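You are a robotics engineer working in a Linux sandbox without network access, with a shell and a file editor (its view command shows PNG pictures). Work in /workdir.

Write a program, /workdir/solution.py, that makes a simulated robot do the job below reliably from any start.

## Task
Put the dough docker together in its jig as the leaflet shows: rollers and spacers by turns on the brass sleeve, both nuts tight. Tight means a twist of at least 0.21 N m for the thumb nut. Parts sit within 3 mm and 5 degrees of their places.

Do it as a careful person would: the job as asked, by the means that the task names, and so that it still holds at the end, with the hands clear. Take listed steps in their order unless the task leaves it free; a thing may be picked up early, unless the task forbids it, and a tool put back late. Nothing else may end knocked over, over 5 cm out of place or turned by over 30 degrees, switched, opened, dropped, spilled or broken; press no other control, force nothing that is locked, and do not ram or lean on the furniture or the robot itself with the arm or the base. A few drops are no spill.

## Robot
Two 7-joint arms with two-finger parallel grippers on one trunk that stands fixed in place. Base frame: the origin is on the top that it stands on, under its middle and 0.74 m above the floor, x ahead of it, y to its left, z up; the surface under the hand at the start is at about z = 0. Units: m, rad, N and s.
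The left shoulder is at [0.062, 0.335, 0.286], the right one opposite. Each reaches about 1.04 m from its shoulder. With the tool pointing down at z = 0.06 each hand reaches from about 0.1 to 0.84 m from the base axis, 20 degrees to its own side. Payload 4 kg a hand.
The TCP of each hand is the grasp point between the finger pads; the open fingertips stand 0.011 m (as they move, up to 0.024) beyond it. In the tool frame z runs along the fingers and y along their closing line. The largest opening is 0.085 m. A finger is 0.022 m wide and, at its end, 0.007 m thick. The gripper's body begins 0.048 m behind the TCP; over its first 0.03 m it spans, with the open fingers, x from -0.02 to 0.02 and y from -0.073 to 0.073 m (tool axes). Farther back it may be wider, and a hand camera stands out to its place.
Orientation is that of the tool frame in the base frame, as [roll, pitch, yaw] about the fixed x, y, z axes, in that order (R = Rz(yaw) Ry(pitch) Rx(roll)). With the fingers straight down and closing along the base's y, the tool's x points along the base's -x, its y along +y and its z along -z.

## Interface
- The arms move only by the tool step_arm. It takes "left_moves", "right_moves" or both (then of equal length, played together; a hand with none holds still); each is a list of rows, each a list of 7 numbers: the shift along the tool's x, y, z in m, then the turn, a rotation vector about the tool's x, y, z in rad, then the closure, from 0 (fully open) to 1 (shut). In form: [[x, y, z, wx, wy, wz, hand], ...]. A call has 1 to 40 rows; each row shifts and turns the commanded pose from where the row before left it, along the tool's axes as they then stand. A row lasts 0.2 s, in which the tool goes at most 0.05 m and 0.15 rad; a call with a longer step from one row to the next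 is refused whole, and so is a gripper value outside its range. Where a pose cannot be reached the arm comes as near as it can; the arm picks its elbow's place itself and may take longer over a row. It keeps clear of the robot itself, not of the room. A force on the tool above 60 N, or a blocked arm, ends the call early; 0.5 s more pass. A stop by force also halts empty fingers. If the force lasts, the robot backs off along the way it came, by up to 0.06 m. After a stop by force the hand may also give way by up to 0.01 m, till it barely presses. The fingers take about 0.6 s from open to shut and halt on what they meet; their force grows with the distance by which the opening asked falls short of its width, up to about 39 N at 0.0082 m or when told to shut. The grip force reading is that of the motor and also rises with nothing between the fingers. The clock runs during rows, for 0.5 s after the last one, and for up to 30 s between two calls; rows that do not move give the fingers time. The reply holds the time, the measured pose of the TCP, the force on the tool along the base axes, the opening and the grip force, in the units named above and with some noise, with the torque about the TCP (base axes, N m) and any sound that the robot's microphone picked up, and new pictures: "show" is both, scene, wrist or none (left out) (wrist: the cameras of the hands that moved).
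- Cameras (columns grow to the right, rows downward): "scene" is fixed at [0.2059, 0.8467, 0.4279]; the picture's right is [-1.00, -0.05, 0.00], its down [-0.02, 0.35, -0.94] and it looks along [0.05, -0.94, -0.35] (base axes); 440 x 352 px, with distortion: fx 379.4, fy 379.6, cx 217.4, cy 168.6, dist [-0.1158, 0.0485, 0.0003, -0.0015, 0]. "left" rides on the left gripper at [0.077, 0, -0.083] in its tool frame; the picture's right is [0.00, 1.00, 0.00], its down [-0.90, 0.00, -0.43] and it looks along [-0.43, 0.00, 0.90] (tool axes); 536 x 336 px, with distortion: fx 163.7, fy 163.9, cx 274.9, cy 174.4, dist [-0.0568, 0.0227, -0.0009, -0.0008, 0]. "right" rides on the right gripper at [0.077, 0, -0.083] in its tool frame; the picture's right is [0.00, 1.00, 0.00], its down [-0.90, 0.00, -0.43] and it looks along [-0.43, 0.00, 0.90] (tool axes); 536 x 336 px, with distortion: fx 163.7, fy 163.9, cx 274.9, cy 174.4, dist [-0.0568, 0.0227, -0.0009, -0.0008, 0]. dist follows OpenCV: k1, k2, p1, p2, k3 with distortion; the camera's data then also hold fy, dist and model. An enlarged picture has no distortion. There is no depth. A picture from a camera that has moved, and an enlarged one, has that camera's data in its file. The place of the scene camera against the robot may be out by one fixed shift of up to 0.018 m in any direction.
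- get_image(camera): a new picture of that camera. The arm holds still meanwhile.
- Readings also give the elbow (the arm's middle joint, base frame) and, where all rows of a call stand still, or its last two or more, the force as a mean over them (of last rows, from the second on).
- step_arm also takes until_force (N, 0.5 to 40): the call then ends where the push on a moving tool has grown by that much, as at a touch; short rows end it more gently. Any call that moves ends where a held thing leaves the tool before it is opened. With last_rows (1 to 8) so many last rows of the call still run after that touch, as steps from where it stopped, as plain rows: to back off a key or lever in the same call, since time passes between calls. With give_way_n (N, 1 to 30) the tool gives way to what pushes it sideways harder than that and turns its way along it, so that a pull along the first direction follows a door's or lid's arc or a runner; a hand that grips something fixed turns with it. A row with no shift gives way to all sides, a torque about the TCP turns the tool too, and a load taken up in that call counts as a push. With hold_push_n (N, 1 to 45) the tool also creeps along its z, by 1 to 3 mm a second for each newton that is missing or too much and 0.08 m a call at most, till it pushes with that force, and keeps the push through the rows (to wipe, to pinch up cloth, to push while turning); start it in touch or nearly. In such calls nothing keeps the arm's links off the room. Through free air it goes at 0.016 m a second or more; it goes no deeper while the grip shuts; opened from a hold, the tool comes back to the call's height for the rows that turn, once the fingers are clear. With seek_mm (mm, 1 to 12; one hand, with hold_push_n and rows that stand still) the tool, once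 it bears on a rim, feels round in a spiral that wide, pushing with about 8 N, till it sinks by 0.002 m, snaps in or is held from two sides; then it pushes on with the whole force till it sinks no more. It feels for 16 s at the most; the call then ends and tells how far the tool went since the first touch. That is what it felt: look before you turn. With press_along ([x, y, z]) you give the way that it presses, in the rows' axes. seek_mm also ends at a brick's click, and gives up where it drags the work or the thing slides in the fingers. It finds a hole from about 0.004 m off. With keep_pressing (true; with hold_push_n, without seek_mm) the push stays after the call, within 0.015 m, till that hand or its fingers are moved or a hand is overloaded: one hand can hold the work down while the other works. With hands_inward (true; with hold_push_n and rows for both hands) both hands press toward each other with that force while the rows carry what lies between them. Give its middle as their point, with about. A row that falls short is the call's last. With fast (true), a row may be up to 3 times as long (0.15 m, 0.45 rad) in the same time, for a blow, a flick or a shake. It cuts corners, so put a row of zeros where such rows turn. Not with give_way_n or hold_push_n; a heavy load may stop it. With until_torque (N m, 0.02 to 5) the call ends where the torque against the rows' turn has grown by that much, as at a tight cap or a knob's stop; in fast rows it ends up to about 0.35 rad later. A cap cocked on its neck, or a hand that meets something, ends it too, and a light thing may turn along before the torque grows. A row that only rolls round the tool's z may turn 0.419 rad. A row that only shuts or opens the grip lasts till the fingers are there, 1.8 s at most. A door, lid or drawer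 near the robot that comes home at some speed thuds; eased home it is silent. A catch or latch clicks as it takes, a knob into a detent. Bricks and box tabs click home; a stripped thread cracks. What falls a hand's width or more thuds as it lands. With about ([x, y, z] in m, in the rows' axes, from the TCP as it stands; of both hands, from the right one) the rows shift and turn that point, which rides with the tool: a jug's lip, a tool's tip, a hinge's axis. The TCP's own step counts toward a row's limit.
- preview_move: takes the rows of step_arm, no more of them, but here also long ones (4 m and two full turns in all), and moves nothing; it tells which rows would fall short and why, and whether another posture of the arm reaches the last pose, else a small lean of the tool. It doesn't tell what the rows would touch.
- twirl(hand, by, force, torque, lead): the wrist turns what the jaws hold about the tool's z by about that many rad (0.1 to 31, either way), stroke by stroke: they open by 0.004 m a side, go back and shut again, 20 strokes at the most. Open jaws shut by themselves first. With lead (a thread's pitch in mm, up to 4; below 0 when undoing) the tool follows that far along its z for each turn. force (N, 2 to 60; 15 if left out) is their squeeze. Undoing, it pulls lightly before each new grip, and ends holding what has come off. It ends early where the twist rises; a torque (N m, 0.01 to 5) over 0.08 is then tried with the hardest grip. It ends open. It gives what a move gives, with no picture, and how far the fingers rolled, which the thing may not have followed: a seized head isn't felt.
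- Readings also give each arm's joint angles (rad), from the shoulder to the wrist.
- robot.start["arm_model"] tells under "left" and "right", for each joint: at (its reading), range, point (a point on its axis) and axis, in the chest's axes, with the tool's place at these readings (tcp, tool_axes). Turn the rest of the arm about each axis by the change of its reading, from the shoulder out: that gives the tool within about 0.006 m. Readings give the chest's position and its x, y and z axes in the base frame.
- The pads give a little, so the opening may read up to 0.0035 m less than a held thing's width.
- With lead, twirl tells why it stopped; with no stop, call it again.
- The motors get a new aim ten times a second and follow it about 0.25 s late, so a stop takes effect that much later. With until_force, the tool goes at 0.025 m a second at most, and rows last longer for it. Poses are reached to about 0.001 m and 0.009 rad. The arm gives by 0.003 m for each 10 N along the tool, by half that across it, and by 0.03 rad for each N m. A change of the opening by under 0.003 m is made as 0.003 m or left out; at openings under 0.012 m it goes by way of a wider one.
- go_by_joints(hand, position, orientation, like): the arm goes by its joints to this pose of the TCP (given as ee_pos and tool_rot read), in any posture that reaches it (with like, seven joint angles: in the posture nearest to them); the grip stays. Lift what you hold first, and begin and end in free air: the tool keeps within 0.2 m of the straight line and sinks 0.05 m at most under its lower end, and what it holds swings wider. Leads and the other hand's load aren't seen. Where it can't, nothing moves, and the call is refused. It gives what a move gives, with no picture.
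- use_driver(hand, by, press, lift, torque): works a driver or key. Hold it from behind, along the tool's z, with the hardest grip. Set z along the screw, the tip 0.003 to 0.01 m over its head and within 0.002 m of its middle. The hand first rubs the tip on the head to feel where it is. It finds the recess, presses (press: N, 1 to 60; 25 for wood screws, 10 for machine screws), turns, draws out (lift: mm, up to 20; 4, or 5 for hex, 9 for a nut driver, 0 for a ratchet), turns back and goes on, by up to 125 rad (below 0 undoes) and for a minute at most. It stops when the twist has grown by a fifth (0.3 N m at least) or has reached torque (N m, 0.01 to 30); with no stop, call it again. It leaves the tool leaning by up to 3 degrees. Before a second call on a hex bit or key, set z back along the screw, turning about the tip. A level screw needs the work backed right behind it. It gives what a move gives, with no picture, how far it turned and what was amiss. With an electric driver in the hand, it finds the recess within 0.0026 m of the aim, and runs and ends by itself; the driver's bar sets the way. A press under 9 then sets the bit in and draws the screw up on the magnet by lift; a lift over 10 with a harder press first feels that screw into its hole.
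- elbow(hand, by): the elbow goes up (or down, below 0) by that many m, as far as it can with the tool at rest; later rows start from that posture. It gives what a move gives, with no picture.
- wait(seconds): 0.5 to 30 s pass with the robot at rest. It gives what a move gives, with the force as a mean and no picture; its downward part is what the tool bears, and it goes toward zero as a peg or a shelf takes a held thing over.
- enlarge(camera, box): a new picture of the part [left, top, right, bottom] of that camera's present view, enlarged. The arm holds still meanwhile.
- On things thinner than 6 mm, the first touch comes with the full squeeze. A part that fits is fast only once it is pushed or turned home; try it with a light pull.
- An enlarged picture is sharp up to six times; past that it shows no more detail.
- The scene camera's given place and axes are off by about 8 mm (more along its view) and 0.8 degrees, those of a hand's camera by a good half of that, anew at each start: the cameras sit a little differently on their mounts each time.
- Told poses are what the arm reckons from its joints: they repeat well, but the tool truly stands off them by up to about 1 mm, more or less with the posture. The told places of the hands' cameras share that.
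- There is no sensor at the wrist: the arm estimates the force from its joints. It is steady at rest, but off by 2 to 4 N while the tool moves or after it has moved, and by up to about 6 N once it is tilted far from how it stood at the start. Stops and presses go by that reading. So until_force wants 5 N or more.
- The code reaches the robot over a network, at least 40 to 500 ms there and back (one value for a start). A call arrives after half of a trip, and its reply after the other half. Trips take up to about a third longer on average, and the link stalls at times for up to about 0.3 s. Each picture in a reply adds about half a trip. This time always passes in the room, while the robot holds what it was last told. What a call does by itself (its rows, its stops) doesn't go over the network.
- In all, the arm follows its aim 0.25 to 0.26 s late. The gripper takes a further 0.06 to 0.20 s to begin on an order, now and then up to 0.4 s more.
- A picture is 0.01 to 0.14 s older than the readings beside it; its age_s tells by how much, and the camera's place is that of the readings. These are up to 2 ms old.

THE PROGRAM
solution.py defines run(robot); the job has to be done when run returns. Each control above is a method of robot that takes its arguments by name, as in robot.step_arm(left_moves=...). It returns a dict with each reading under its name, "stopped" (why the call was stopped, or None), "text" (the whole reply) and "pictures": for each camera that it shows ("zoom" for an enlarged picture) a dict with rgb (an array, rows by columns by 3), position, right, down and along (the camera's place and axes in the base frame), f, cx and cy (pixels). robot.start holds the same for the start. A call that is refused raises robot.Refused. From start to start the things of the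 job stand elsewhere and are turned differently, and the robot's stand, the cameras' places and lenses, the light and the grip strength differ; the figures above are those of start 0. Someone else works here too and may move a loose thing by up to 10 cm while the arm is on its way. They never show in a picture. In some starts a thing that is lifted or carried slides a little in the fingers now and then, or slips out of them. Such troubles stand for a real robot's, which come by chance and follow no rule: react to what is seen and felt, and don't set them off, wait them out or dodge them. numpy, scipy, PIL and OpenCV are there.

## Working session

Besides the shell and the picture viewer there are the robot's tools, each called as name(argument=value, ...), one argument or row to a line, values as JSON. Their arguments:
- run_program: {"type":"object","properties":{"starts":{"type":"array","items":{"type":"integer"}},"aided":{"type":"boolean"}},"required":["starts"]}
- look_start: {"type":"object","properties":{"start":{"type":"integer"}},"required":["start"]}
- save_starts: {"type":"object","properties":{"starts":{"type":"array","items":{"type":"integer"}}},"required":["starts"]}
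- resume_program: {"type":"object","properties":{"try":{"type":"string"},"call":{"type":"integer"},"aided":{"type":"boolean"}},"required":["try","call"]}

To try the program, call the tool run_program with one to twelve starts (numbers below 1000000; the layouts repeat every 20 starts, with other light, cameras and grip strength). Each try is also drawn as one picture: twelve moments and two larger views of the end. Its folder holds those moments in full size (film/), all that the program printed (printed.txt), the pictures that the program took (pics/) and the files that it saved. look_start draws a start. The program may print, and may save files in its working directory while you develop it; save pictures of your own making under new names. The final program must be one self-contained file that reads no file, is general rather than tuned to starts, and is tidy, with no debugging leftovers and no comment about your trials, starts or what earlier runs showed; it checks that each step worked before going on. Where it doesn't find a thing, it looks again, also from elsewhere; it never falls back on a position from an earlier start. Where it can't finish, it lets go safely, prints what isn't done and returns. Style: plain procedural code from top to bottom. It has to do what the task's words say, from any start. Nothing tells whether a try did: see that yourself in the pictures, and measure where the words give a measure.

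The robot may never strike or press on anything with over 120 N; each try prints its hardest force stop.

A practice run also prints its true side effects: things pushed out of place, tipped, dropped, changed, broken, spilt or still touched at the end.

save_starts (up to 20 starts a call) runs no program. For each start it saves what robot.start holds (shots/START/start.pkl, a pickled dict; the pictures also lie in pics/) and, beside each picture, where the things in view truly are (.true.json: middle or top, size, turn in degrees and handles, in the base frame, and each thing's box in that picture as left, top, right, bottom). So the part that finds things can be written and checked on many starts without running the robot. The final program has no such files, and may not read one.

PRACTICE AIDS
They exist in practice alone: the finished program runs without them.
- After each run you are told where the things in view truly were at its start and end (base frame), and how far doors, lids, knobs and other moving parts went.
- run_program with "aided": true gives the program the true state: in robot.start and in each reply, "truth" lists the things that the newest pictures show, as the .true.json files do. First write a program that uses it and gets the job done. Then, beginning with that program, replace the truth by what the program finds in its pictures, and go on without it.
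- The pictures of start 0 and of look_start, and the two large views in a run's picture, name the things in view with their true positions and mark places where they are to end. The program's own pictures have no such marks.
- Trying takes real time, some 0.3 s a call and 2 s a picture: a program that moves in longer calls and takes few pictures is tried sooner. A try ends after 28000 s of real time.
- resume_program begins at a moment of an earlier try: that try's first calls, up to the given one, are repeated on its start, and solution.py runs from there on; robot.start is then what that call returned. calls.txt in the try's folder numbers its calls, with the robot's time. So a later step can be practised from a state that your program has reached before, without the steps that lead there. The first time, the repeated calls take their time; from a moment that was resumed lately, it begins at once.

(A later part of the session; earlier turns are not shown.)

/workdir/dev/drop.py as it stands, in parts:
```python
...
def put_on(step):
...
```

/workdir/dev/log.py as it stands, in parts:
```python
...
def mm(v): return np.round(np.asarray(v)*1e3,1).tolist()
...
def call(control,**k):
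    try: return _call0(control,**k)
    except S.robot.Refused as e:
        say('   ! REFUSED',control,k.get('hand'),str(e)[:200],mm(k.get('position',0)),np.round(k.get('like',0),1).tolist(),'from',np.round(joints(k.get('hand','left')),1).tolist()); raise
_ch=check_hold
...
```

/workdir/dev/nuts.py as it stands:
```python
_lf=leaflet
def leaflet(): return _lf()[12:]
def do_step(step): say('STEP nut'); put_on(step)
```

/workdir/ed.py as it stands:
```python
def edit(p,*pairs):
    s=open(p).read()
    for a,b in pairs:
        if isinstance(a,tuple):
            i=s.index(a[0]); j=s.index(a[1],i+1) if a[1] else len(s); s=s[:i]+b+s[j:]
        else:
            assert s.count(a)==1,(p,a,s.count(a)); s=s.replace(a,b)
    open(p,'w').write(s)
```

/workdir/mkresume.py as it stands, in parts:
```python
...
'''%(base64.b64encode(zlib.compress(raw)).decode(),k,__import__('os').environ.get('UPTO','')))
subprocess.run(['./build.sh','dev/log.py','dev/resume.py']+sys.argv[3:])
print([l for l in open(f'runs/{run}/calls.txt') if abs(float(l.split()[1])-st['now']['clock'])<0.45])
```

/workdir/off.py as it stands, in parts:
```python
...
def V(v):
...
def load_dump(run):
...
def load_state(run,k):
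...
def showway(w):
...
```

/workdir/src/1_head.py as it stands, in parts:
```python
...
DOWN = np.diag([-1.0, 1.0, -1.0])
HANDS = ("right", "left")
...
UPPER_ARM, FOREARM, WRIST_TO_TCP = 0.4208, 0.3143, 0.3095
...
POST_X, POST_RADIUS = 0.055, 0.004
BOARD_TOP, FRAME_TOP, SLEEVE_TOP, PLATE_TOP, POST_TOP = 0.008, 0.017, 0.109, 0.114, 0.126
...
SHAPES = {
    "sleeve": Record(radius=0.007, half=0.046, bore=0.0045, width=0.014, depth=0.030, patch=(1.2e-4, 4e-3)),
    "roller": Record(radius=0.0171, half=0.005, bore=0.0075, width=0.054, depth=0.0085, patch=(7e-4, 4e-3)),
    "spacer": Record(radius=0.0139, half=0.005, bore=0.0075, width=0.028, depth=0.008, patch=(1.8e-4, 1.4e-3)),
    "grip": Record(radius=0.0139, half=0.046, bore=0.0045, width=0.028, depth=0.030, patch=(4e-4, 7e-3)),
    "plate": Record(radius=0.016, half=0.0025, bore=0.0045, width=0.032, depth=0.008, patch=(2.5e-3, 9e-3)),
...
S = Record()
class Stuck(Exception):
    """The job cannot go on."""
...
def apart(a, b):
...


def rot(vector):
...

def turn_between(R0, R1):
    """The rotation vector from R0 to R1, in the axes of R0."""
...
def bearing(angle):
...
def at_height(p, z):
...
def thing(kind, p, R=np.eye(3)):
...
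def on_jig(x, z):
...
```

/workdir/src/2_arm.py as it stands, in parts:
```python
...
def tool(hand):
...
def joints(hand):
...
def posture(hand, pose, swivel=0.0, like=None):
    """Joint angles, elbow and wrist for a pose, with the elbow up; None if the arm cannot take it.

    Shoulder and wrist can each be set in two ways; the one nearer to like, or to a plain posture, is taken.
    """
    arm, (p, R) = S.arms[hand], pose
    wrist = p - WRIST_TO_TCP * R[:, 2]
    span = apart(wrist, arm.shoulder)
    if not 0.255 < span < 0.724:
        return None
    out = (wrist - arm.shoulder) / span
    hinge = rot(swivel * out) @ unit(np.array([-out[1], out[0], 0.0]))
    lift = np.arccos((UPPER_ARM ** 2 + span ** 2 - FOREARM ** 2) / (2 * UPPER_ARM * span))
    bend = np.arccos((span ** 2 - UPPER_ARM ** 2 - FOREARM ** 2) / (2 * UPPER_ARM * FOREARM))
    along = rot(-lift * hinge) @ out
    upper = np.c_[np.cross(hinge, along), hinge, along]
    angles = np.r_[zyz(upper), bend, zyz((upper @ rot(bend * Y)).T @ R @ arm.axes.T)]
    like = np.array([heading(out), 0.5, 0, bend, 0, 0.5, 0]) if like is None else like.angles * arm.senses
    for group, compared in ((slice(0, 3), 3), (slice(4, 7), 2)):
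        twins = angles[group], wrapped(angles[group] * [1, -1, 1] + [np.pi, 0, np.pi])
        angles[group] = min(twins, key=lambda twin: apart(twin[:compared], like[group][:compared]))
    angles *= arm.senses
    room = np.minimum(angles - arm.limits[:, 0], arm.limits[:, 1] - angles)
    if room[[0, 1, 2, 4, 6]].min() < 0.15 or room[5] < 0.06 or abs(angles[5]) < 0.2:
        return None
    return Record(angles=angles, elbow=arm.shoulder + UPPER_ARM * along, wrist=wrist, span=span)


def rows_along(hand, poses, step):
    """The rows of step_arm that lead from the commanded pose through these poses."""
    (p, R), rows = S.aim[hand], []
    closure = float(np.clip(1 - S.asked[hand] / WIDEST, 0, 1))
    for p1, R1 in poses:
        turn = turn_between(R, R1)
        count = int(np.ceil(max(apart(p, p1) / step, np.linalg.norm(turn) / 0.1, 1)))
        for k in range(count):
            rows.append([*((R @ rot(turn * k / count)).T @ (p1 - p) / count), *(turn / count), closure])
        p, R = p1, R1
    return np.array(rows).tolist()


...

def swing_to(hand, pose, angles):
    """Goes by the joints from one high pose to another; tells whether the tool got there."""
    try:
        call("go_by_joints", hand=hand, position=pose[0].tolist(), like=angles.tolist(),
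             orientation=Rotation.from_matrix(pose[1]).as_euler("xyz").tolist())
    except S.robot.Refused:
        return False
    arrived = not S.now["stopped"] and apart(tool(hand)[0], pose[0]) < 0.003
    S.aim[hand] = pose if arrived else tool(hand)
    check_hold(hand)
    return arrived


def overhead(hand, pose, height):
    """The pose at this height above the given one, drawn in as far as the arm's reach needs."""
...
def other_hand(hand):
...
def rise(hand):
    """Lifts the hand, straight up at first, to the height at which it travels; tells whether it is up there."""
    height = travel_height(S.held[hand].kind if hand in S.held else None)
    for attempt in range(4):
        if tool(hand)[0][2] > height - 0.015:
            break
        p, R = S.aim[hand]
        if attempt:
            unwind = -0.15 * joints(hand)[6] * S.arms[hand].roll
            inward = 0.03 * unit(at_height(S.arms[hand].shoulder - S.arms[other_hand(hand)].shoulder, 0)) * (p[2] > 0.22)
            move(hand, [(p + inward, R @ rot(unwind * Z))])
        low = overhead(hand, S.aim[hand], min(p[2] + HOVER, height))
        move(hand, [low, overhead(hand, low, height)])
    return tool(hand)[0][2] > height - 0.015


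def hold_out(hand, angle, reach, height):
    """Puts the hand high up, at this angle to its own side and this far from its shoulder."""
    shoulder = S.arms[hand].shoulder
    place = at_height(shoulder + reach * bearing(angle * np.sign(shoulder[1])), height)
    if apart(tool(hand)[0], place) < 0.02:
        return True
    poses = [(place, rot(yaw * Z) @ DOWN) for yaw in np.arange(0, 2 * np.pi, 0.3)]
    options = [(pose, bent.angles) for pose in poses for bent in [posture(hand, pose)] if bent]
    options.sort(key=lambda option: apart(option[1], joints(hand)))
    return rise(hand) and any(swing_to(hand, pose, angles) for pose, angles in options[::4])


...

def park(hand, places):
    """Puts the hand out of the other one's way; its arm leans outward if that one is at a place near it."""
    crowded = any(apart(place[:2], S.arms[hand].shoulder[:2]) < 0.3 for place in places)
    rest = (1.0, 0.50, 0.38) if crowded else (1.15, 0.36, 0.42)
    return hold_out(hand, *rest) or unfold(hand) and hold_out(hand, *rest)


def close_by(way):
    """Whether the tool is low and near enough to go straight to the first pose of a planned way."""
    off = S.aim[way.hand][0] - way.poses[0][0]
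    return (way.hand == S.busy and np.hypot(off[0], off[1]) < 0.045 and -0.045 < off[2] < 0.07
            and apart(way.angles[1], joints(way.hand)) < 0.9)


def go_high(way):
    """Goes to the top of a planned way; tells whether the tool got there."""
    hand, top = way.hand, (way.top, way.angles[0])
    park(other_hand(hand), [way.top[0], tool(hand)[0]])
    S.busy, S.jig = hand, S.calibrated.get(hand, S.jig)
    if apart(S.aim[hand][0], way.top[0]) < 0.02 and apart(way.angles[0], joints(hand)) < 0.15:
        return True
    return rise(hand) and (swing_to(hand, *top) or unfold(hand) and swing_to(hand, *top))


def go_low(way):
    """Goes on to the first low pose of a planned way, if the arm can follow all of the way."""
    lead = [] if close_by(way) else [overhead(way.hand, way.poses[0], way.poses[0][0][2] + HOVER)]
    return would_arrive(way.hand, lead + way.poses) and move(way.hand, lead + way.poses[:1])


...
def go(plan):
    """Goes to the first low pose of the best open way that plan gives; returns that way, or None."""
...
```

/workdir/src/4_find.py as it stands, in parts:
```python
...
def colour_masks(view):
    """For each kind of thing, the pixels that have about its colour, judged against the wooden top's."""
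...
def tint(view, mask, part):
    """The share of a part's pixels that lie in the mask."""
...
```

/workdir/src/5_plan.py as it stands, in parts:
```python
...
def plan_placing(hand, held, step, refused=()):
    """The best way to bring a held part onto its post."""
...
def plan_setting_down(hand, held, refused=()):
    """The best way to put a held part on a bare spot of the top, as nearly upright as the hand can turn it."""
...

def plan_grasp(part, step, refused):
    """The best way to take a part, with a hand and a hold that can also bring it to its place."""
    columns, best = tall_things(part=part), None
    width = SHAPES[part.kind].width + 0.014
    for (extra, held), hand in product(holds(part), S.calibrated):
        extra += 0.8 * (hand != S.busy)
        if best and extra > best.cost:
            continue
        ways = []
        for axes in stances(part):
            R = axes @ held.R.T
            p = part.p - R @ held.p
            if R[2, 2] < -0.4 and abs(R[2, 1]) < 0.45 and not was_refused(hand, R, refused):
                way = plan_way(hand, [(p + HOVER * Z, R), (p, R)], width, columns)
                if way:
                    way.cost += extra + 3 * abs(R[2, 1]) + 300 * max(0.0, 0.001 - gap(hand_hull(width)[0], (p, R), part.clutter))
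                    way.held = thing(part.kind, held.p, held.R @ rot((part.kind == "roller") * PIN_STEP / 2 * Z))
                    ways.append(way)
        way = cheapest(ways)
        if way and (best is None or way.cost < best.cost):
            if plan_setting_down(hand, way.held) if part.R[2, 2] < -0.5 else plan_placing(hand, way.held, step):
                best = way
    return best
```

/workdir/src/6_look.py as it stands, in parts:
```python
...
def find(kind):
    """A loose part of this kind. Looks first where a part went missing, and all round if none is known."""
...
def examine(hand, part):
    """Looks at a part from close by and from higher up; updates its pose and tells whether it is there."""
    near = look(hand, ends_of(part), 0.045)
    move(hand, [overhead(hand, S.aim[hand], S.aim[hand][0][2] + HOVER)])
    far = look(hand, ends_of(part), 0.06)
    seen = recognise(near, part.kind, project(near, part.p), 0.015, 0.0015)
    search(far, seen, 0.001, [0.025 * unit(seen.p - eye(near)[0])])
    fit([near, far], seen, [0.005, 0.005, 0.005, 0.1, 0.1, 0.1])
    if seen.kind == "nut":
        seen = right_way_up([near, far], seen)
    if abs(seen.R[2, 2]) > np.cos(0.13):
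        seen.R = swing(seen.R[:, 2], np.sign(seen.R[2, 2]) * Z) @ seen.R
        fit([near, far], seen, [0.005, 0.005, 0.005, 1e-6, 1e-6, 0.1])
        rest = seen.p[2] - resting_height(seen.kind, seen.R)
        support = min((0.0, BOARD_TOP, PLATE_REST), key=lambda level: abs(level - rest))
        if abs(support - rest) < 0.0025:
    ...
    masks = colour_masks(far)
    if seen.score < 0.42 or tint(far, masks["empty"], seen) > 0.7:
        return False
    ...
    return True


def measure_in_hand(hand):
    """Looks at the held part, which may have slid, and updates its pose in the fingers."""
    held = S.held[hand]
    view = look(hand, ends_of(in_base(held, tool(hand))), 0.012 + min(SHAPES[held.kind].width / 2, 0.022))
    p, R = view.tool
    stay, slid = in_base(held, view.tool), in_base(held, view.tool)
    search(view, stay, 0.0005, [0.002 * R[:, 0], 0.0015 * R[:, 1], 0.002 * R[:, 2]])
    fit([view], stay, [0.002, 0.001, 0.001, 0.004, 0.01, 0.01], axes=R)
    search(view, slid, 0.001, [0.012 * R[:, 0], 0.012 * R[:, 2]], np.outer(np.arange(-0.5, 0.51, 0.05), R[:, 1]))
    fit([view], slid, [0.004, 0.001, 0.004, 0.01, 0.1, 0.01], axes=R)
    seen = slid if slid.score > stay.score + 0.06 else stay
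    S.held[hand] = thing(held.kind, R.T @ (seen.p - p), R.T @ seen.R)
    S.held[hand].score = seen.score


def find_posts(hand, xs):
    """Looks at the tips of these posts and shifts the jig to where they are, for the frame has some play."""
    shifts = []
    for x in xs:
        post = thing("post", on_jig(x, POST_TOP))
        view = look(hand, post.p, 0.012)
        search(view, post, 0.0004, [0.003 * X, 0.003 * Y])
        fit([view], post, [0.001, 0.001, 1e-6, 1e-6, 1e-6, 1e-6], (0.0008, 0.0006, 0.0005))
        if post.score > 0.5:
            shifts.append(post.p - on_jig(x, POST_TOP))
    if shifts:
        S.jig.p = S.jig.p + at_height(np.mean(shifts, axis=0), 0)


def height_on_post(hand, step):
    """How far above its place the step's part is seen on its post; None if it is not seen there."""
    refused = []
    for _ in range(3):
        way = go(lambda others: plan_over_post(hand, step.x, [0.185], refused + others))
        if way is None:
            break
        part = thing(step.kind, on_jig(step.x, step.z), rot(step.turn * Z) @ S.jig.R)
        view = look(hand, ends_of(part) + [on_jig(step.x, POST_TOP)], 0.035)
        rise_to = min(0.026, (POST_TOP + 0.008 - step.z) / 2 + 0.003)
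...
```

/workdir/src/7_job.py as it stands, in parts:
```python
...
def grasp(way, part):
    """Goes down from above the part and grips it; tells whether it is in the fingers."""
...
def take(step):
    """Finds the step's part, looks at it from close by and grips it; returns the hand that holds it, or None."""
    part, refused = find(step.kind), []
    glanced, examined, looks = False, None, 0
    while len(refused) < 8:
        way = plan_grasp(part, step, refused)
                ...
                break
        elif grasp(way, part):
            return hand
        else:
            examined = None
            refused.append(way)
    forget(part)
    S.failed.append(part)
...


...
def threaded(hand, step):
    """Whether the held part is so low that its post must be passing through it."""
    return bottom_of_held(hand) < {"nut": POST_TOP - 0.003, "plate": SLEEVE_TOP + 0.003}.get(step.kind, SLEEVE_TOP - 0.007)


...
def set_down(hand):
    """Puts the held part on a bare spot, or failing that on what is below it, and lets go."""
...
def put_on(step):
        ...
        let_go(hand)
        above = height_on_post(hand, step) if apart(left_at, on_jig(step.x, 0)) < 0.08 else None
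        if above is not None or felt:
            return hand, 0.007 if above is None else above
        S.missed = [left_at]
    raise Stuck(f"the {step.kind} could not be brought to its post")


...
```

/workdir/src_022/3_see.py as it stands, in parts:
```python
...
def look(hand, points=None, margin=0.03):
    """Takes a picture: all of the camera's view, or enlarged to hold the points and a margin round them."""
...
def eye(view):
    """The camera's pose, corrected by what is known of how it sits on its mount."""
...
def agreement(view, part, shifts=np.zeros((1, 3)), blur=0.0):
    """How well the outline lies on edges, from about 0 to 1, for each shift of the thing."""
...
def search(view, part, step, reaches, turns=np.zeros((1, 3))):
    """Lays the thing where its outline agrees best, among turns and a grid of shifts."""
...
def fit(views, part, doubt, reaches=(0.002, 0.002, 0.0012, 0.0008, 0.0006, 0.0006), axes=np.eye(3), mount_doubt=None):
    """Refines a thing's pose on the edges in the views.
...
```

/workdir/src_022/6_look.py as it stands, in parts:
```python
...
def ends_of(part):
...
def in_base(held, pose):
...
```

View /workdir/m.png

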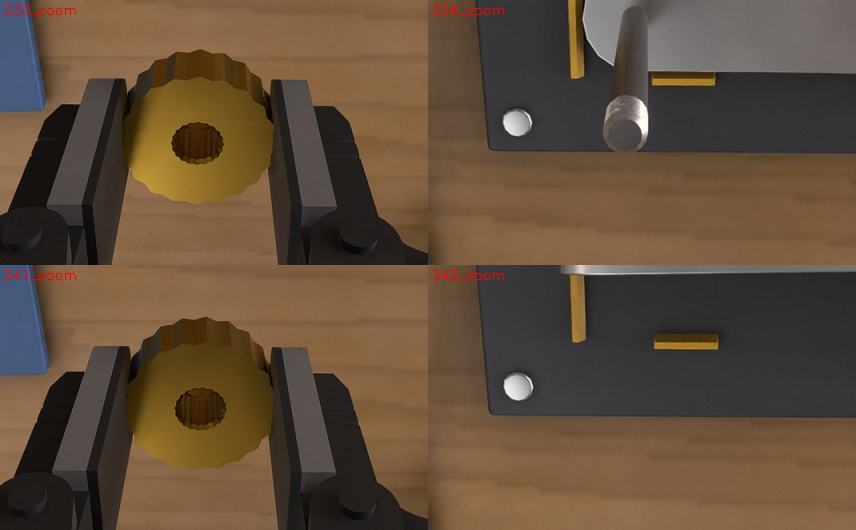

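```bash
cd /workdir && python3 - <<'E'
import glob,re,numpy as np
from collections import defaultdict
for r in sorted(glob.glob('runs/022*')+glob.glob('runs/024*')):
    kind=None; out=defaultdict(list); lean=0
    for l in open(r+'/log.txt'):
        m=re.search(r'examine (\w+) (\w+) True.*tilt (\d+)',l)
        if m: hand,kind,tilt=m[1][0],m[2],int(m[3])
        m=re.search(r'in hand \[(.*?)\] \[(.*?)\]',l)
        if m:
            v=eval(m[1]); a=eval(m[2]); out[kind[:2]].append(f"{hand}{'T' if tilt else ''}{v[0]:+.1f},{v[2]:+.1f}"+(f"({a[1]:.0f}°)" if abs(a[1])>1.5 else ''))
    print(r[5:],' | '.join(k+' '+' '.join(v[:5]) for k,v in out.items()))
E
```

```text
022_start61 sl l-1.1,+2.4 | ro l-0.5,+1.3 l-0.6,+1.1 l-0.5,+0.7 r-0.3,+0.5 r+0.6,+0.5 | sp l-0.0,+0.5 l-0.3,+0.8 l-0.4,+0.8 r+0.1,+0.6 | gr r-0.5,+1.0 | pl r+0.1,+0.1 | nu r+0.5,+0.3 l-0.1,-0.6(12°) l-2.4,-1.5
022_start63 sl l-1.2,+0.8 | ro l-0.1,+0.3 l-0.6,+0.4 r-0.9,+0.9 l-0.5,+0.2 r-0.9,+0.8 | sp l+0.5,-0.5 l-0.1,-0.3 l+0.2,-0.1 l-0.3,+0.3 | gr r-0.6,+0.7 | pl r+0.0,+0.5 | nu r-0.0,+1.0 l+0.7,-1.0
022_start64 sl r-1.1,+0.9 | ro r-0.8,+0.9 r-0.8,+0.8 r-0.4,+1.0 l-0.9,+1.1 | sp r+0.1,+0.1 r-0.2,-0.2 r-0.3,-0.1 l+0.2,+0.4
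022_start65 sl l-0.6,+1.2 | ro l-0.6,+1.2 l-0.5,+0.6 l-0.6,+1.0 r-0.7,+1.3 r-0.3,+0.9 | sp l+0.3,-0.1 l-0.1,+0.3 l+0.3,+0.2 r-0.3,+0.9 | gr rT+2.3,+0.3(9°) | pl r-0.3,+0.5 | nu l+0.2,+0.2 l+0.5,+0.5
022_start66 sl l-0.0,+0.5 | ro l-0.5,+1.3 l-0.3,+1.1 l-0.6,+1.5 r+0.2,+0.6 r+0.2,+0.8 | sp l-0.0,+0.8 l-0.6,+0.2 l-0.6,+1.6 r+0.1,+0.6 | gr rT+0.6,-0.1 | pl r+0.3,-0.1 | nu l+0.4,-0.0 l+0.3,+1.3
022_start67 sl l-0.7,-0.2 | ro l+0.0,+0.7 l-0.6,+0.9 l-0.7,+0.7 l-0.4,+0.8 l-0.5,+1.3 | sp l-0.7,+0.7 l-0.6,+1.1 l-0.5,+0.9 l-0.5,-2.4 | gr l-0.9,+1.4 | pl l-0.6,+2.5 | nu l+0.3,-0.3 l-0.1,+0.1
022_start70 sl l-0.9,+1.7 | ro l-0.8,+1.0 l-0.4,+0.8 l-0.5,+0.8 r-0.8,+1.1 l-0.4,+1.3 | sp l+0.0,-0.0 l-0.1,+0.2 l+0.3,-0.0 l+0.1,+0.3 | gr l-0.0,+0.1 | pl l-0.2,+0.4 | nu lT-1.2,+2.2 l+1.1,-1.0
022_start73 sl l-1.5,+2.1 | ro l+0.0,+0.9 l-0.5,+1.2 r-0.4,-0.1 rT-0.1,-0.1 l-0.7,+0.7 | sp l-0.9,+1.2 l-1.1,+0.9 r+0.3,-0.4 l-0.0,+0.7 | gr rT-0.1,+0.4 | pl r-0.2,-0.6 | nu r+0.1,-0.7 r-0.1,-0.0 r+0.9,-0.8
022_start74 sl l-0.1,+0.6 | ro l-0.8,+0.9 l-0.6,+0.8 l-0.1,+0.9 l-0.6,+0.9 l-0.6,+1.1 | sp l+0.0,+0.4 l+0.2,-0.2 l+0.1,-0.3 l-0.1,+0.1 | gr l-0.3,+0.5 | pl l+0.3,+0.1 | nu lT-2.0,+0.3 lT-0.7,+1.0 l+0.5,-0.7
022_start75 
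022_start76 sl l-1.4,+1.9 | ro l-0.2,+0.7 l-0.5,+0.7 r-0.3,-0.1 r-0.4,+0.6 l-0.5,+0.6 | sp l-0.0,+0.3 l+0.2,-0.2 r-0.2,-0.0 l+0.3,+0.3 | gr r-0.2,+0.3 | pl r+0.6,+0.0 | nu r+0.8,-0.9 l+0.7,-0.5
022_start77 sl l-0.5,+2.1 | ro r+0.3,+0.7 r+0.3,+0.4 r-0.5,+0.4 r-0.3,+0.7 r+0.3,+0.6 | sp r+0.6,-0.2 r+0.5,-0.1 r+0.3,+0.1 r+0.3,+0.5 | gr r+0.3,+0.3 | pl l+0.0,+0.6 | nu lT-0.4,+1.7 lT+0.4,-0.4 l+0.5,-0.4
024_start42 nu l+0.4,-0.5 lT-1.1,+0.7 l+1.5,-1.4 l-0.4,+0.8 l-0.1,+0.2
024_start55 nu rT+0.4,-1.7 r-0.4,+1.2 r+0.2,-0.1
```

```bash
cd /workdir && python3 - <<'E'
import glob,re,numpy as np
from collections import defaultdict
P=defaultdict(list);H=defaultdict(list);O=defaultdict(list);A=defaultdict(list)
for r in sorted(glob.glob('runs/022*')):
    for l in open(r+'/log.txt'):
        m=re.search(r'STEP \d+ (\w+)',l)
        if m: kind=m[1]
        m=re.search(r'  post \[(.*?)\] \[(.*?)\]',l)
        if m: P[kind]+=list(eval('['+m[2]+']'))
        m=re.search(r'stay/slid (\S+) (\S+)',l)
        if m: H[kind].append(max(float(m[1]),float(m[2])))
        m=re.search(r'on post \w+ (\S+) (\S+)',l)
        if m and m[1]!='None': O[kind].append(float(m[2])); A[kind].append(float(m[1]))
for k in P: print(k,'post',sorted(P[k])[:6],'hand',sorted(H[k])[:4],'on',sorted(O[k])[:4],'above',sorted(A[k])[:2],sorted(A[k])[-3:])
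E
grep -n "NOT\|SEEK\|down to" runs/022_start7[47]/log.txt | grep -B3 SEEK | cut -c1-150; sed -n '/STEP 12/,/STEP 13/p' runs/022_start77/log.txt | cut -c1-140 | head -14
```

```text
sleeve post [0.5, 0.55, 0.63, 0.64, 0.65, 0.65] hand [0.79, 0.79, 0.81, 0.82] on [0.58, 0.62, 0.64, 0.64] above [-2.5, -2.4] [-0.3, 0.0, 0.5]
roller post [0.67, 0.73, 0.74, 0.74, 0.75, 0.75] hand [0.7, 0.75, 0.75, 0.75] on [0.46, 0.52, 0.53, 0.54] above [-4.0, -3.7] [0.0, 0.1, 0.3]
spacer post [0.68, 0.71, 0.72, 0.72, 0.73, 0.73] hand [0.7, 0.71, 0.73, 0.74] on [0.6, 0.62, 0.64, 0.64] above [-3.4, -2.8] [0.7, 0.8, 1.6]
grip post [0.48, 0.59, 0.61, 0.67, 0.74, 0.75] hand [0.73, 0.75, 0.78, 0.78] on [0.66, 0.69, 0.7, 0.73] above [-1.0, -1.0] [0.6, 0.8, 1.1]
plate post [0.12, 0.14, 0.18, 0.21, 0.23, 0.25] hand [0.79, 0.8, 0.82, 0.83] on [0.42, 0.48, 0.48, 0.49] above [-1.6, -1.2] [-0.2, 1.3, 4.5]
nut post [0.64, 0.65, 0.65, 0.66, 0.68, 0.68] hand [0.38, 0.49, 0.53, 0.54] on [0.54, 0.55, 0.57, 0.59] above [-4.0, -3.7] [8.8, 9.1, 9.3]
runs/022_start74/log.txt:99:798     down to 109.1 off [0.3, 0.3] skew [-0.5, 1.6, -0.5]
runs/022_start74/log.txt:108:873     down to 125.5 off [-0.2, 0.3] skew [-0.7, 1.6, 0.2]
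runs/022_start74/log.txt:111:881     down to 124.1 off [-0.4, -0.4] skew [-0.6, 1.6, 0.2]
runs/022_start74/log.txt:113:899   SEEK from [362.3, 539.1, 156.7] to [361.6, 547.1, 151.2]
--
runs/022_start77/log.txt:100:720     down to 110.9 off [0.1, 0.3] skew [1.3, -1.3, 0.3]
runs/022_start77/log.txt:107:760     down to 123.6 off [-0.2, -0.6] skew [1.1, -1.2, 0.2]
runs/022_start77/log.txt:110:767     down to 123.6 off [-0.2, -0.6] skew [1.1, -1.4, 0.2]
runs/022_start77/log.txt:112:776   SEEK from [265.8, 50.8, 154.6] to [263.5, 49.5, 148.8]
724 STEP 12 nut at 723.8
736 examine left nut True [136.3, -227.4, 12.2] moved [0.9, -3.6, -6.9] tilt 32 0.79 clutter 402
747   grasp True lean 12 cost 3.14 w 0.0281 23.9
756   in hand [-0.4, -0.0, 1.7] [-0.0, -0.0, -0.0] stay/slid 0.63 0.61 w 0.0281
756   post [0.3, -0.6] [0.68]
760     down to 123.6 off [-0.2, -0.6] skew [1.1, -1.2, 0.2]
763   in hand [0.4, -0.0, -0.4] [-0.0, -0.0, -0.0] stay/slid 0.6 0.58 w 0.0276
763   post [0.2, -0.2] [0.65]
767     down to 123.6 off [-0.2, -0.6] skew [1.1, -1.4, 0.2]
776    ! step_arm stopped in row 2 (left hand): it sank and bears again, or is held from two sides; the commanded pose is now the measured o
776   SEEK from [265.8, 50.8, 154.6] to [263.5, 49.5, 148.8]
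777     down to 117.8 off [0.3, -0.1] skew [1.1, -1.4, 0.2]
786   on post nut 7.4 0.69
843    ! twirl None [] [260.2, 46.6, 147.4] 12.008
```

```bash
cd /workdir && cat > t1.py <<'E'
from off import *
from collections import defaultdict
T=defaultdict(list)
for run in sorted(glob.glob('runs/022*')+glob.glob('runs/024*')):
    run=run[5:]
    if run=='022_start75': continue
    d=load_dump(run)
    for views,kind,b,p,R in d['examine']:
        vs=[V(v) for v in views]; t=thing(kind,p,R); S.wood={}
        try: m=colour_masks(vs[1]); mn=colour_masks(vs[0])
        except Exception: continue
        sc=np.mean([agreement(v,t)[0] for v in vs])
        fake=run=='024_start55' and p[0]>.68 and p[1]>0
        T[kind+('F' if fake else '')].append((round(float(sc),2),round(float(tint(vs[1],m[kind],t)),2),round(float(tint(vs[1],m['empty'],t)),2),run[-2:]))
for k,v in T.items(): print(k,len(v),'by score',sorted(v)[:5],'\n    by tint',sorted(v,key=lambda x:x[1])[:7])
E
python3 t1.py
```

```text
sleeve 11 by score [(0.84, 0.56, 0.25, '76'), (0.84, 0.7, 0.22, '61'), (0.85, 0.52, 0.22, '73'), (0.87, 0.47, 0.28, '64'), (0.87, 0.53, 0.19, '67')] 
    by tint [(0.92, 0.37, 0.14, '74'), (0.87, 0.47, 0.28, '64'), (0.88, 0.49, 0.18, '66'), (0.85, 0.52, 0.22, '73'), (0.87, 0.53, 0.19, '67'), (0.84, 0.56, 0.25, '76'), (0.91, 0.57, 0.12, '77')]
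roller 67 by score [(0.02, 0.0, 1.0, '66'), (0.04, 0.0, 0.85, '77'), (0.05, 0.0, 1.0, '74'), (0.77, 0.56, 0.12, '76'), (0.81, 0.49, 0.11, '76')] 
    by tint [(0.02, 0.0, 1.0, '66'), (0.05, 0.0, 1.0, '74'), (0.04, 0.0, 0.85, '77'), (0.81, 0.49, 0.11, '76'), (0.84, 0.5, 0.13, '64'), (0.85, 0.5, 0.14, '64'), (0.86, 0.5, 0.1, '76')]
spacer 53 by score [(0.09, 0.0, 1.0, '67'), (0.15, 0.33, 0.44, '77'), (0.67, 0.8, 0.0, '77'), (0.88, 0.76, 0.0, '66'), (0.88, 0.85, 0.0, '74')] 
    by tint [(0.09, 0.0, 1.0, '67'), (0.15, 0.33, 0.44, '77'), (0.91, 0.69, 0.0, '61'), (0.93, 0.69, 0.0, '64'), (0.9, 0.69, 0.01, '77'), (0.92, 0.7, 0.0, '64'), (0.93, 0.7, 0.0, '76')]
grip 11 by score [(0.72, 0.58, 0.05, '65'), (0.72, 0.93, 0.03, '61'), (0.76, 0.95, 0.03, '70'), (0.77, 0.82, 0.13, '76'), (0.79, 0.86, 0.02, '66')] 
    by tint [(0.72, 0.58, 0.05, '65'), (0.9, 0.64, 0.03, '63'), (0.82, 0.82, 0.03, '74'), (0.77, 0.82, 0.13, '76'), (0.79, 0.86, 0.02, '66'), (0.82, 0.89, 0.01, '73'), (0.85, 0.89, 0.04, '77')]
plate 12 by score [(0.87, 0.93, 0.02, '73'), (0.87, 0.93, 0.04, '77'), (0.88, 0.93, 0.01, '61'), (0.88, 0.93, 0.01, '63'), (0.88, 0.93, 0.02, '66')] 
    by tint [(0.88, 0.93, 0.01, '61'), (0.88, 0.93, 0.01, '63'), (0.88, 0.93, 0.02, '66'), (0.88, 0.93, 0.03, '67'), (0.88, 0.93, 0.02, '70'), (0.87, 0.93, 0.02, '73'), (0.89, 0.93, 0.04, '74')]
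nut 56 by score [(0.05, 0.0, 1.0, '61'), (0.63, 0.96, 0.01, '61'), (0.64, 0.94, 0.01, '61'), (0.67, 0.96, 0.0, '42'), (0.71, 0.86, 0.01, '42')] 
    by tint [(0.05, 0.0, 1.0, '61'), (0.82, 0.76, 0.04, '77'), (0.82, 0.78, 0.06, '67'), (0.83, 0.78, 0.05, '73'), (0.79, 0.78, 0.02, '76'), (0.81, 0.79, 0.02, '74'), (0.79, 0.8, 0.04, '61')]
nutF 8 by score [(0.13, 0.04, 0.12, '55'), (0.43, 0.72, 0.2, '55'), (0.44, 0.0, 0.09, '55'), (0.5, 0.0, 0.1, '55'), (0.55, 0.0, 0.09, '55')] 
    by tint [(0.63, 0.0, 0.09, '55'), (0.44, 0.0, 0.09, '55'), (0.63, 0.0, 0.09, '55'), (0.5, 0.0, 0.1, '55'), (0.55, 0.0, 0.09, '55'), (0.13, 0.04, 0.12, '55'), (0.62, 0.68, 0.11, '55')]
```

```bash
cd /workdir && python3 - <<'E'
from ed import edit
edit('src/2_arm.py',
('bend, 0, 0.5, 0])','bend, 0, 1.5, 0])'),
('''def rows_along(''','''def pose_of(hand, angles):
    """The tool's pose in a posture."""
    arm = S.arms[hand]
    q = angles * arm.senses
    upper = Rotation.from_euler("ZYZ", q[:3]).as_matrix()
    fore = upper @ rot(q[3] * Y)
    R = fore @ Rotation.from_euler("ZYZ", q[4:]).as_matrix() @ arm.axes
    return arm.shoulder + UPPER_ARM * upper[:, 2] + FOREARM * fore[:, 2] + WRIST_TO_TCP * R[:, 2], R


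def rows_along('''),
('''def swing_to(hand, pose, angles):
    """Goes by the joints from one high pose to another; tells whether the tool got there."""''',
'''def swing_to(hand, pose, angles, halvings=2):
    """Goes by the joints from one high pose to another, in stages if need be; tells whether the tool got there."""'''),
('''    except S.robot.Refused:
        return False
''','''    except S.robot.Refused:
        between = (joints(hand) + angles) / 2
        halfway = pose_of(hand, between)
        halfway = overhead(hand, halfway, 0.38 + WRIST_TO_TCP * max(0.0, halfway[1][2, 2] + 0.2))
        return halvings > 0 and swing_to(hand, halfway, between, halvings - 1) and swing_to(hand, pose, angles, halvings - 1)
'''),
(('def hold_out(','def close_by('),'''def park(hand, places):
    """Puts the hand high up beside its own shoulder; farther out if the other hand is at a place near that."""
    shoulder = S.arms[hand].shoulder
    crowded = any(apart(place[:2], shoulder[:2]) < 0.3 for place in places)
    angle, reach, height = (1.0, 0.50, 0.38) if crowded else (1.15, 0.36, 0.42)
    place = at_height(shoulder + reach * bearing(angle * np.sign(shoulder[1])), height)
    if apart(tool(hand)[0], place) > 0.02 and rise(hand):
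        poses = [(place, rot(yaw * Z) @ DOWN) for yaw in np.arange(0, 2 * np.pi, 0.3)]
        options = [(pose, bent.angles) for pose in poses for bent in [posture(hand, pose)] if bent]
        for pose, angles in sorted(options, key=lambda option: apart(option[1], joints(hand)))[::6]:
            if swing_to(hand, pose, angles):
                return


'''),
(('def go_high(','def go_low('),'''def go_high(way):
    """Goes to the top of a planned way; tells whether the tool got there."""
    hand = way.hand
    park(other_hand(hand), [way.top[0], tool(hand)[0]])
    S.busy, S.jig = hand, S.calibrated.get(hand, S.jig)
    there = apart(S.aim[hand][0], way.top[0]) < 0.02 and apart(way.angles[0], joints(hand)) < 0.15
    return there or rise(hand) and swing_to(hand, way.top, way.angles[0])


'''))
edit('src/5_plan.py',
('''            if plan_setting_down(hand, way.held) if part.R[2, 2] < -0.5 else plan_placing(hand, way.held, step):
''','''            if plan_setting_down(hand, way.held) if to_be_righted(part) else plan_placing(hand, way.held, step):
'''),
('''def plan_grasp(part, step, refused):
    """The best way to take a part, with a hand and a hold that can also bring it to its place."""''','''def to_be_righted(part):
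    """A nut needs a square hold to start on its thread, so one that does not stand is first stood up."""
    return part.kind == "nut" and part.R[2, 2] < 0.98


def plan_grasp(part, step, refused):
    """The best way to take a part, with a hand and a hold that can also bring it where it is to go."""'''))
edit('src/6_look.py',
('''    if seen.score < 0.42 or tint(far, masks["empty"], seen) > 0.7:''','''    if seen.score < 0.48 or tint(far, masks[seen.kind], seen) < 0.15:'''),
(('def measure_in_hand(','def height_on_post('),'''def measure_in_hand(hand):
    """Looks at the held part, which may have slid, and updates its pose in the fingers.

    One picture tells little of its depth, so a part that is about where it was gripped keeps that depth.
    """
    held = S.held[hand]
    view = look(hand, ends_of(in_base(held, tool(hand))), 0.012 + min(SHAPES[held.kind].width / 2, 0.022))
    p, R = view.tool
    gripped, stay, slid = (in_base(held, view.tool) for _ in range(3))
    search(view, stay, 0.0005, [0.002 * R[:, 0], 0.0015 * R[:, 1], 0.002 * R[:, 2]])
    fit([view], stay, [0.002, 0.001, 0.001, 0.004, 0.01, 0.01], axes=R)
    ray = stay.p - eye(view)[0]
    at_depth = stay.p - ray * ((stay.p - gripped.p) @ R[:, 2]) / (ray @ R[:, 2])
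    if apart(at_depth, gripped.p) < 0.0012:
        stay.p = at_depth
    search(view, slid, 0.001, [0.012 * R[:, 0], 0.012 * R[:, 2]], np.outer(np.arange(-0.5, 0.51, 0.05), R[:, 1]))
    fit([view], slid, [0.004, 0.001, 0.004, 0.01, 0.1, 0.01], axes=R)
    seen = slid if slid.score > stay.score + 0.06 else stay
    S.held[hand] = thing(held.kind, R.T @ (seen.p - p), R.T @ seen.R)


def find_posts(hand, xs):
    """Looks at the tips of these posts and shifts the jig to them, for the frame has some play; tells if any shows."""
    shifts, scores = [], []
    for x in xs:
        post = thing("post", on_jig(x, POST_TOP))
        view = look(hand, post.p, 0.012)
        search(view, post, 0.0004, [0.003 * X, 0.003 * Y])
        fit([view], post, [0.001, 0.001, 1e-6, 1e-6, 1e-6, 1e-6], (0.0008, 0.0006, 0.0005))
        scores.append(post.score)
        if post.score > 0.5:
            shifts.append(post.p - on_jig(x, POST_TOP))
    if shifts:
        S.jig.p = S.jig.p + at_height(np.mean(shifts, axis=0), 0)
    return max(scores) > 0.25


'''))
edit('src/7_job.py',
('''    """Finds the step's part, looks at it from close by and grips it; returns the hand that holds it, or None."""
    part, refused = find(step.kind), []
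    glanced, examined, looks = False, None, 0
    while len(refused) < 8:''','''    """Finds the step's part, looks at it from close by and grips it; returns the hand if it is ready to place it."""
    part, refused = find(step.kind), []
    glanced, examined, looks, misses = False, None, 0, 0
    while len(refused) < 8 and misses < 3:'''),
('''        elif grasp(way, part):
            return hand
        else:
            examined = None
            refused.append(way)
''','''        elif not grasp(way, part):
            examined, misses = None, misses + 1
            refused.append(way)
        else:
            return set_down(hand) if to_be_righted(part) else hand
'''),
('"nut": POST_TOP - 0.003,','"nut": POST_TOP - 0.0017,'),
('''    for attempt in range(4):
        way = go(lambda refused: plan_placing(hand, S.held[hand], step, refused))
        if way is None:
            return False
        measure_in_hand(hand)
        find_posts(hand, (POST_X, -POST_X) if step.kind == "plate" else (step.x,))
''','''    blind = []
    for attempt in range(4):
        way = go(lambda refused: plan_placing(hand, S.held[hand], step, refused + blind))
        if way is None:
            return False
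        measure_in_hand(hand)
        if step.kind == "plate":
            find_posts(hand, (POST_X, -POST_X))
        elif not find_posts(hand, (step.x,)):
            blind.append(way)
            if len(blind) == 3:
                raise Stuck("the post is not standing where it was")
            continue
'''),
('''        above = height_on_post(hand, step)
    if not tight''','''        above = height_on_post(hand, step)
        if above is None and not tight:
            S.missed = [on_jig(step.x, 0)]
            hand, above = put_on(step)
    if not tight'''))
edit('dev/log.py',("str(e)[:200]","str(e)[:60]"))
E
cat > t1.py <<'E'
from off import *
load_state('022_start64',9)
for h in HANDS: print(mm(pose_of(h,joints(h))[0]-tool(h)[0]),np.round(turn_between(pose_of(h,joints(h))[1],tool(h)[1]),3))
step=leaflet()[9]
part=[p for p in S.parts if p.kind=='roller'][0]
w=plan_grasp(part,step,[]); showway(w); print(np.round(w.angles,2))
E
python3 t1.py; ./build.sh dev/log.py dev/drop.py dev/nuts.py
```

```text
[-0.9, 0.5, -0.2] [ 0.    -0.     0.003]
[1.5, -0.7, -0.1] [-0.002  0.    -0.002]
   right cost 4.71 top [-57.9, -75.2, 330.0] lean 6 yaw -102 q [0.53, 0.46, -2.11, 1.9, 0.49, 1.47, 1.78]
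[[ 0.53  0.46 -2.11  1.9   0.49  1.47  1.78]
 [ 1.18  0.66 -1.29  2.42  1.12  0.82  1.19]
 [ 1.36  0.81 -1.06  2.48  1.47  0.77  0.89]]
1606 lines
```

```bash
cd /workdir && python3 - <<'E'
from ed import edit
edit('src/7_job.py',('''        else:
            return set_down(hand) if to_be_righted(part) else hand
''','''        elif to_be_righted(part):
            set_down(hand)
            return None
        else:
            return hand
'''))
E
./build.sh dev/log.py dev/drop.py dev/nuts.py
```

```text
1609 lines
```

run_program(
  starts=[30,17],
)

```text
start 30: the program ran to its end; ended at 905 s after 411 calls; force stops 0; side effects: none; picture: runs/025_start30/film.png
truly, at the start (base frame, m): brass sleeve middle [0.4, -0.25, 0.054], turned -90.0 degrees; wooden grip middle [0.601, -0.169, 0.046], turned -69.0 degrees; pin roller middle [0.183, 0.219, 0.005], turned 78.0 degrees; pin roller middle [0.22, 0.125, 0.005], turned 15.0 degrees; pin roller middle [0.306, 0.295, 0.005], turned -103.0 degrees; pin roller middle [0.419, 0.115, 0.005], turned -5.0 degrees; pin roller middle [0.328, 0.179, 0.005], turned 113.0 degrees; green spacer middle [0.198, -0.005, 0.005], turned 62.0 degrees; green spacer middle [0.126, 0.028, 0.005], turned 158.0 degrees; green spacer middle [0.089, -0.146, 0.005], turned 147.0 degrees; green spacer middle [0.216, -0.119, 0.005], turned -31.0 degrees; side plate middle [0.32, -0.295, 0.021], turned -90.0 degrees; thumb nut middle [0.231, -0.189, 0.012], turned -60.0 degrees; thumb nut middle [0.164, -0.238, 0.007], turned 46.0 degrees; docker leaflet middle [0.612, 0.169, 0.133], turned -89.0 degrees; almond ring middle [0.445, -0.492, 0.011], turned -90.0 degrees
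truly, at the end (base frame, m): brass sleeve middle [0.4, -0.25, 0.054], turned -90.0 degrees; wooden grip middle [0.601, -0.169, 0.046], turned -69.0 degrees; pin roller middle [0.183, 0.219, 0.005], turned 78.0 degrees; pin roller middle [0.22, 0.125, 0.005], turned 15.0 degrees; pin roller middle [0.306, 0.295, 0.005], turned -103.0 degrees; pin roller middle [0.419, 0.115, 0.005], turned -5.0 degrees; pin roller middle [0.328, 0.179, 0.005], turned 113.0 degrees; green spacer middle [0.198, -0.005, 0.005], turned 62.0 degrees; green spacer middle [0.126, 0.028, 0.005], turned 158.0 degrees; green spacer middle [0.089, -0.146, 0.005], turned 147.0 degrees; green spacer middle [0.216, -0.106, 0.005], turned -37.0 degrees; side plate middle [0.321, -0.295, 0.021], turned -90.0 degrees; thumb nut middle [0.31, -0.005, 0.128], turned -60.0 degrees; thumb nut middle [0.218, -0.141, 0.014], turned 87.0 degrees; almond ring middle [0.252, -0.525, 0.011], turned -90.0 degrees; almond ring middle [0.252, -0.525, 0.011], turned -90.0 degrees
Stopped: the nut could not be brought to its post. Not done: nut.

start 17: the program ran to its end; ended at 994 s after 494 calls; force stops 1, the hardest at 60 N; side effects: rc figure0 tipped; rc figure0 was pushed out of place; picture: runs/025_start17/film.png
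truly, at the start (base frame, m): brass sleeve middle [0.342, -0.202, 0.054], turned -87.0 degrees; wooden grip middle [0.177, -0.094, 0.046], turned -99.0 degrees; pin roller middle [0.228, 0.245, 0.005], turned -56.0 degrees; pin roller middle [0.066, 0.187, 0.005], turned -31.0 degrees; pin roller middle [0.205, 0.364, 0.005], turned -130.0 degrees; pin roller middle [0.225, 0.13, 0.005], turned 72.0 degrees; pin roller middle [0.384, 0.157, 0.005], turned -42.0 degrees; green spacer middle [0.138, 0.067, 0.005], turned -83.0 degrees; green spacer middle [0.188, 0.0, 0.005], turned 88.0 degrees; green spacer middle [0.088, 0.059, 0.005], turned 42.0 degrees; green spacer middle [0.107, -0.071, 0.005], turned 169.0 degrees; side plate middle [0.265, -0.252, 0.021], turned -87.0 degrees; thumb nut middle [0.137, -0.227, 0.012], turned 84.0 degrees; thumb nut middle [0.172, -0.302, 0.015], turned 9.0 degrees; docker leaflet middle [0.544, 0.21, 0.133], turned -89.0 degrees; docker frame middle [0.26, -0.01, 0.069], turned -90.0 degrees
truly, at the end (base frame, m): brass sleeve middle [0.342, -0.202, 0.054], turned -87.0 degrees; wooden grip middle [0.177, -0.094, 0.046], turned -99.0 degrees; pin roller middle [0.228, 0.245, 0.005], turned -56.0 degrees; pin roller middle [0.066, 0.187, 0.005], turned -31.0 degrees; pin roller middle [0.205, 0.364, 0.005], turned -130.0 degrees; pin roller middle [0.225, 0.13, 0.005], turned 72.0 degrees; pin roller middle [0.384, 0.157, 0.005], turned -42.0 degrees; green spacer middle [0.138, 0.067, 0.005], turned -83.0 degrees; green spacer middle [0.19, -0.001, 0.005], turned 89.0 degrees; green spacer middle [0.088, 0.059, 0.005], turned 42.0 degrees; green spacer middle [0.107, -0.071, 0.005], turned 169.0 degrees; side plate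 middle [0.265, -0.252, 0.021], turned -87.0 degrees; thumb nut middle [0.177, 0.03, 0.014], turned 61.0 degrees; thumb nut middle [0.26, 0.045, 0.128], turned 59.0 degrees; chocolate figure seven middle [0.134, -0.72, 0.037], turned -90.0 degrees; chocolate star topper middle [0.165, -0.625, 0.039], turned -90.0 degrees
Stopped: the nut could not be brought to its post. Not done: nut.
```

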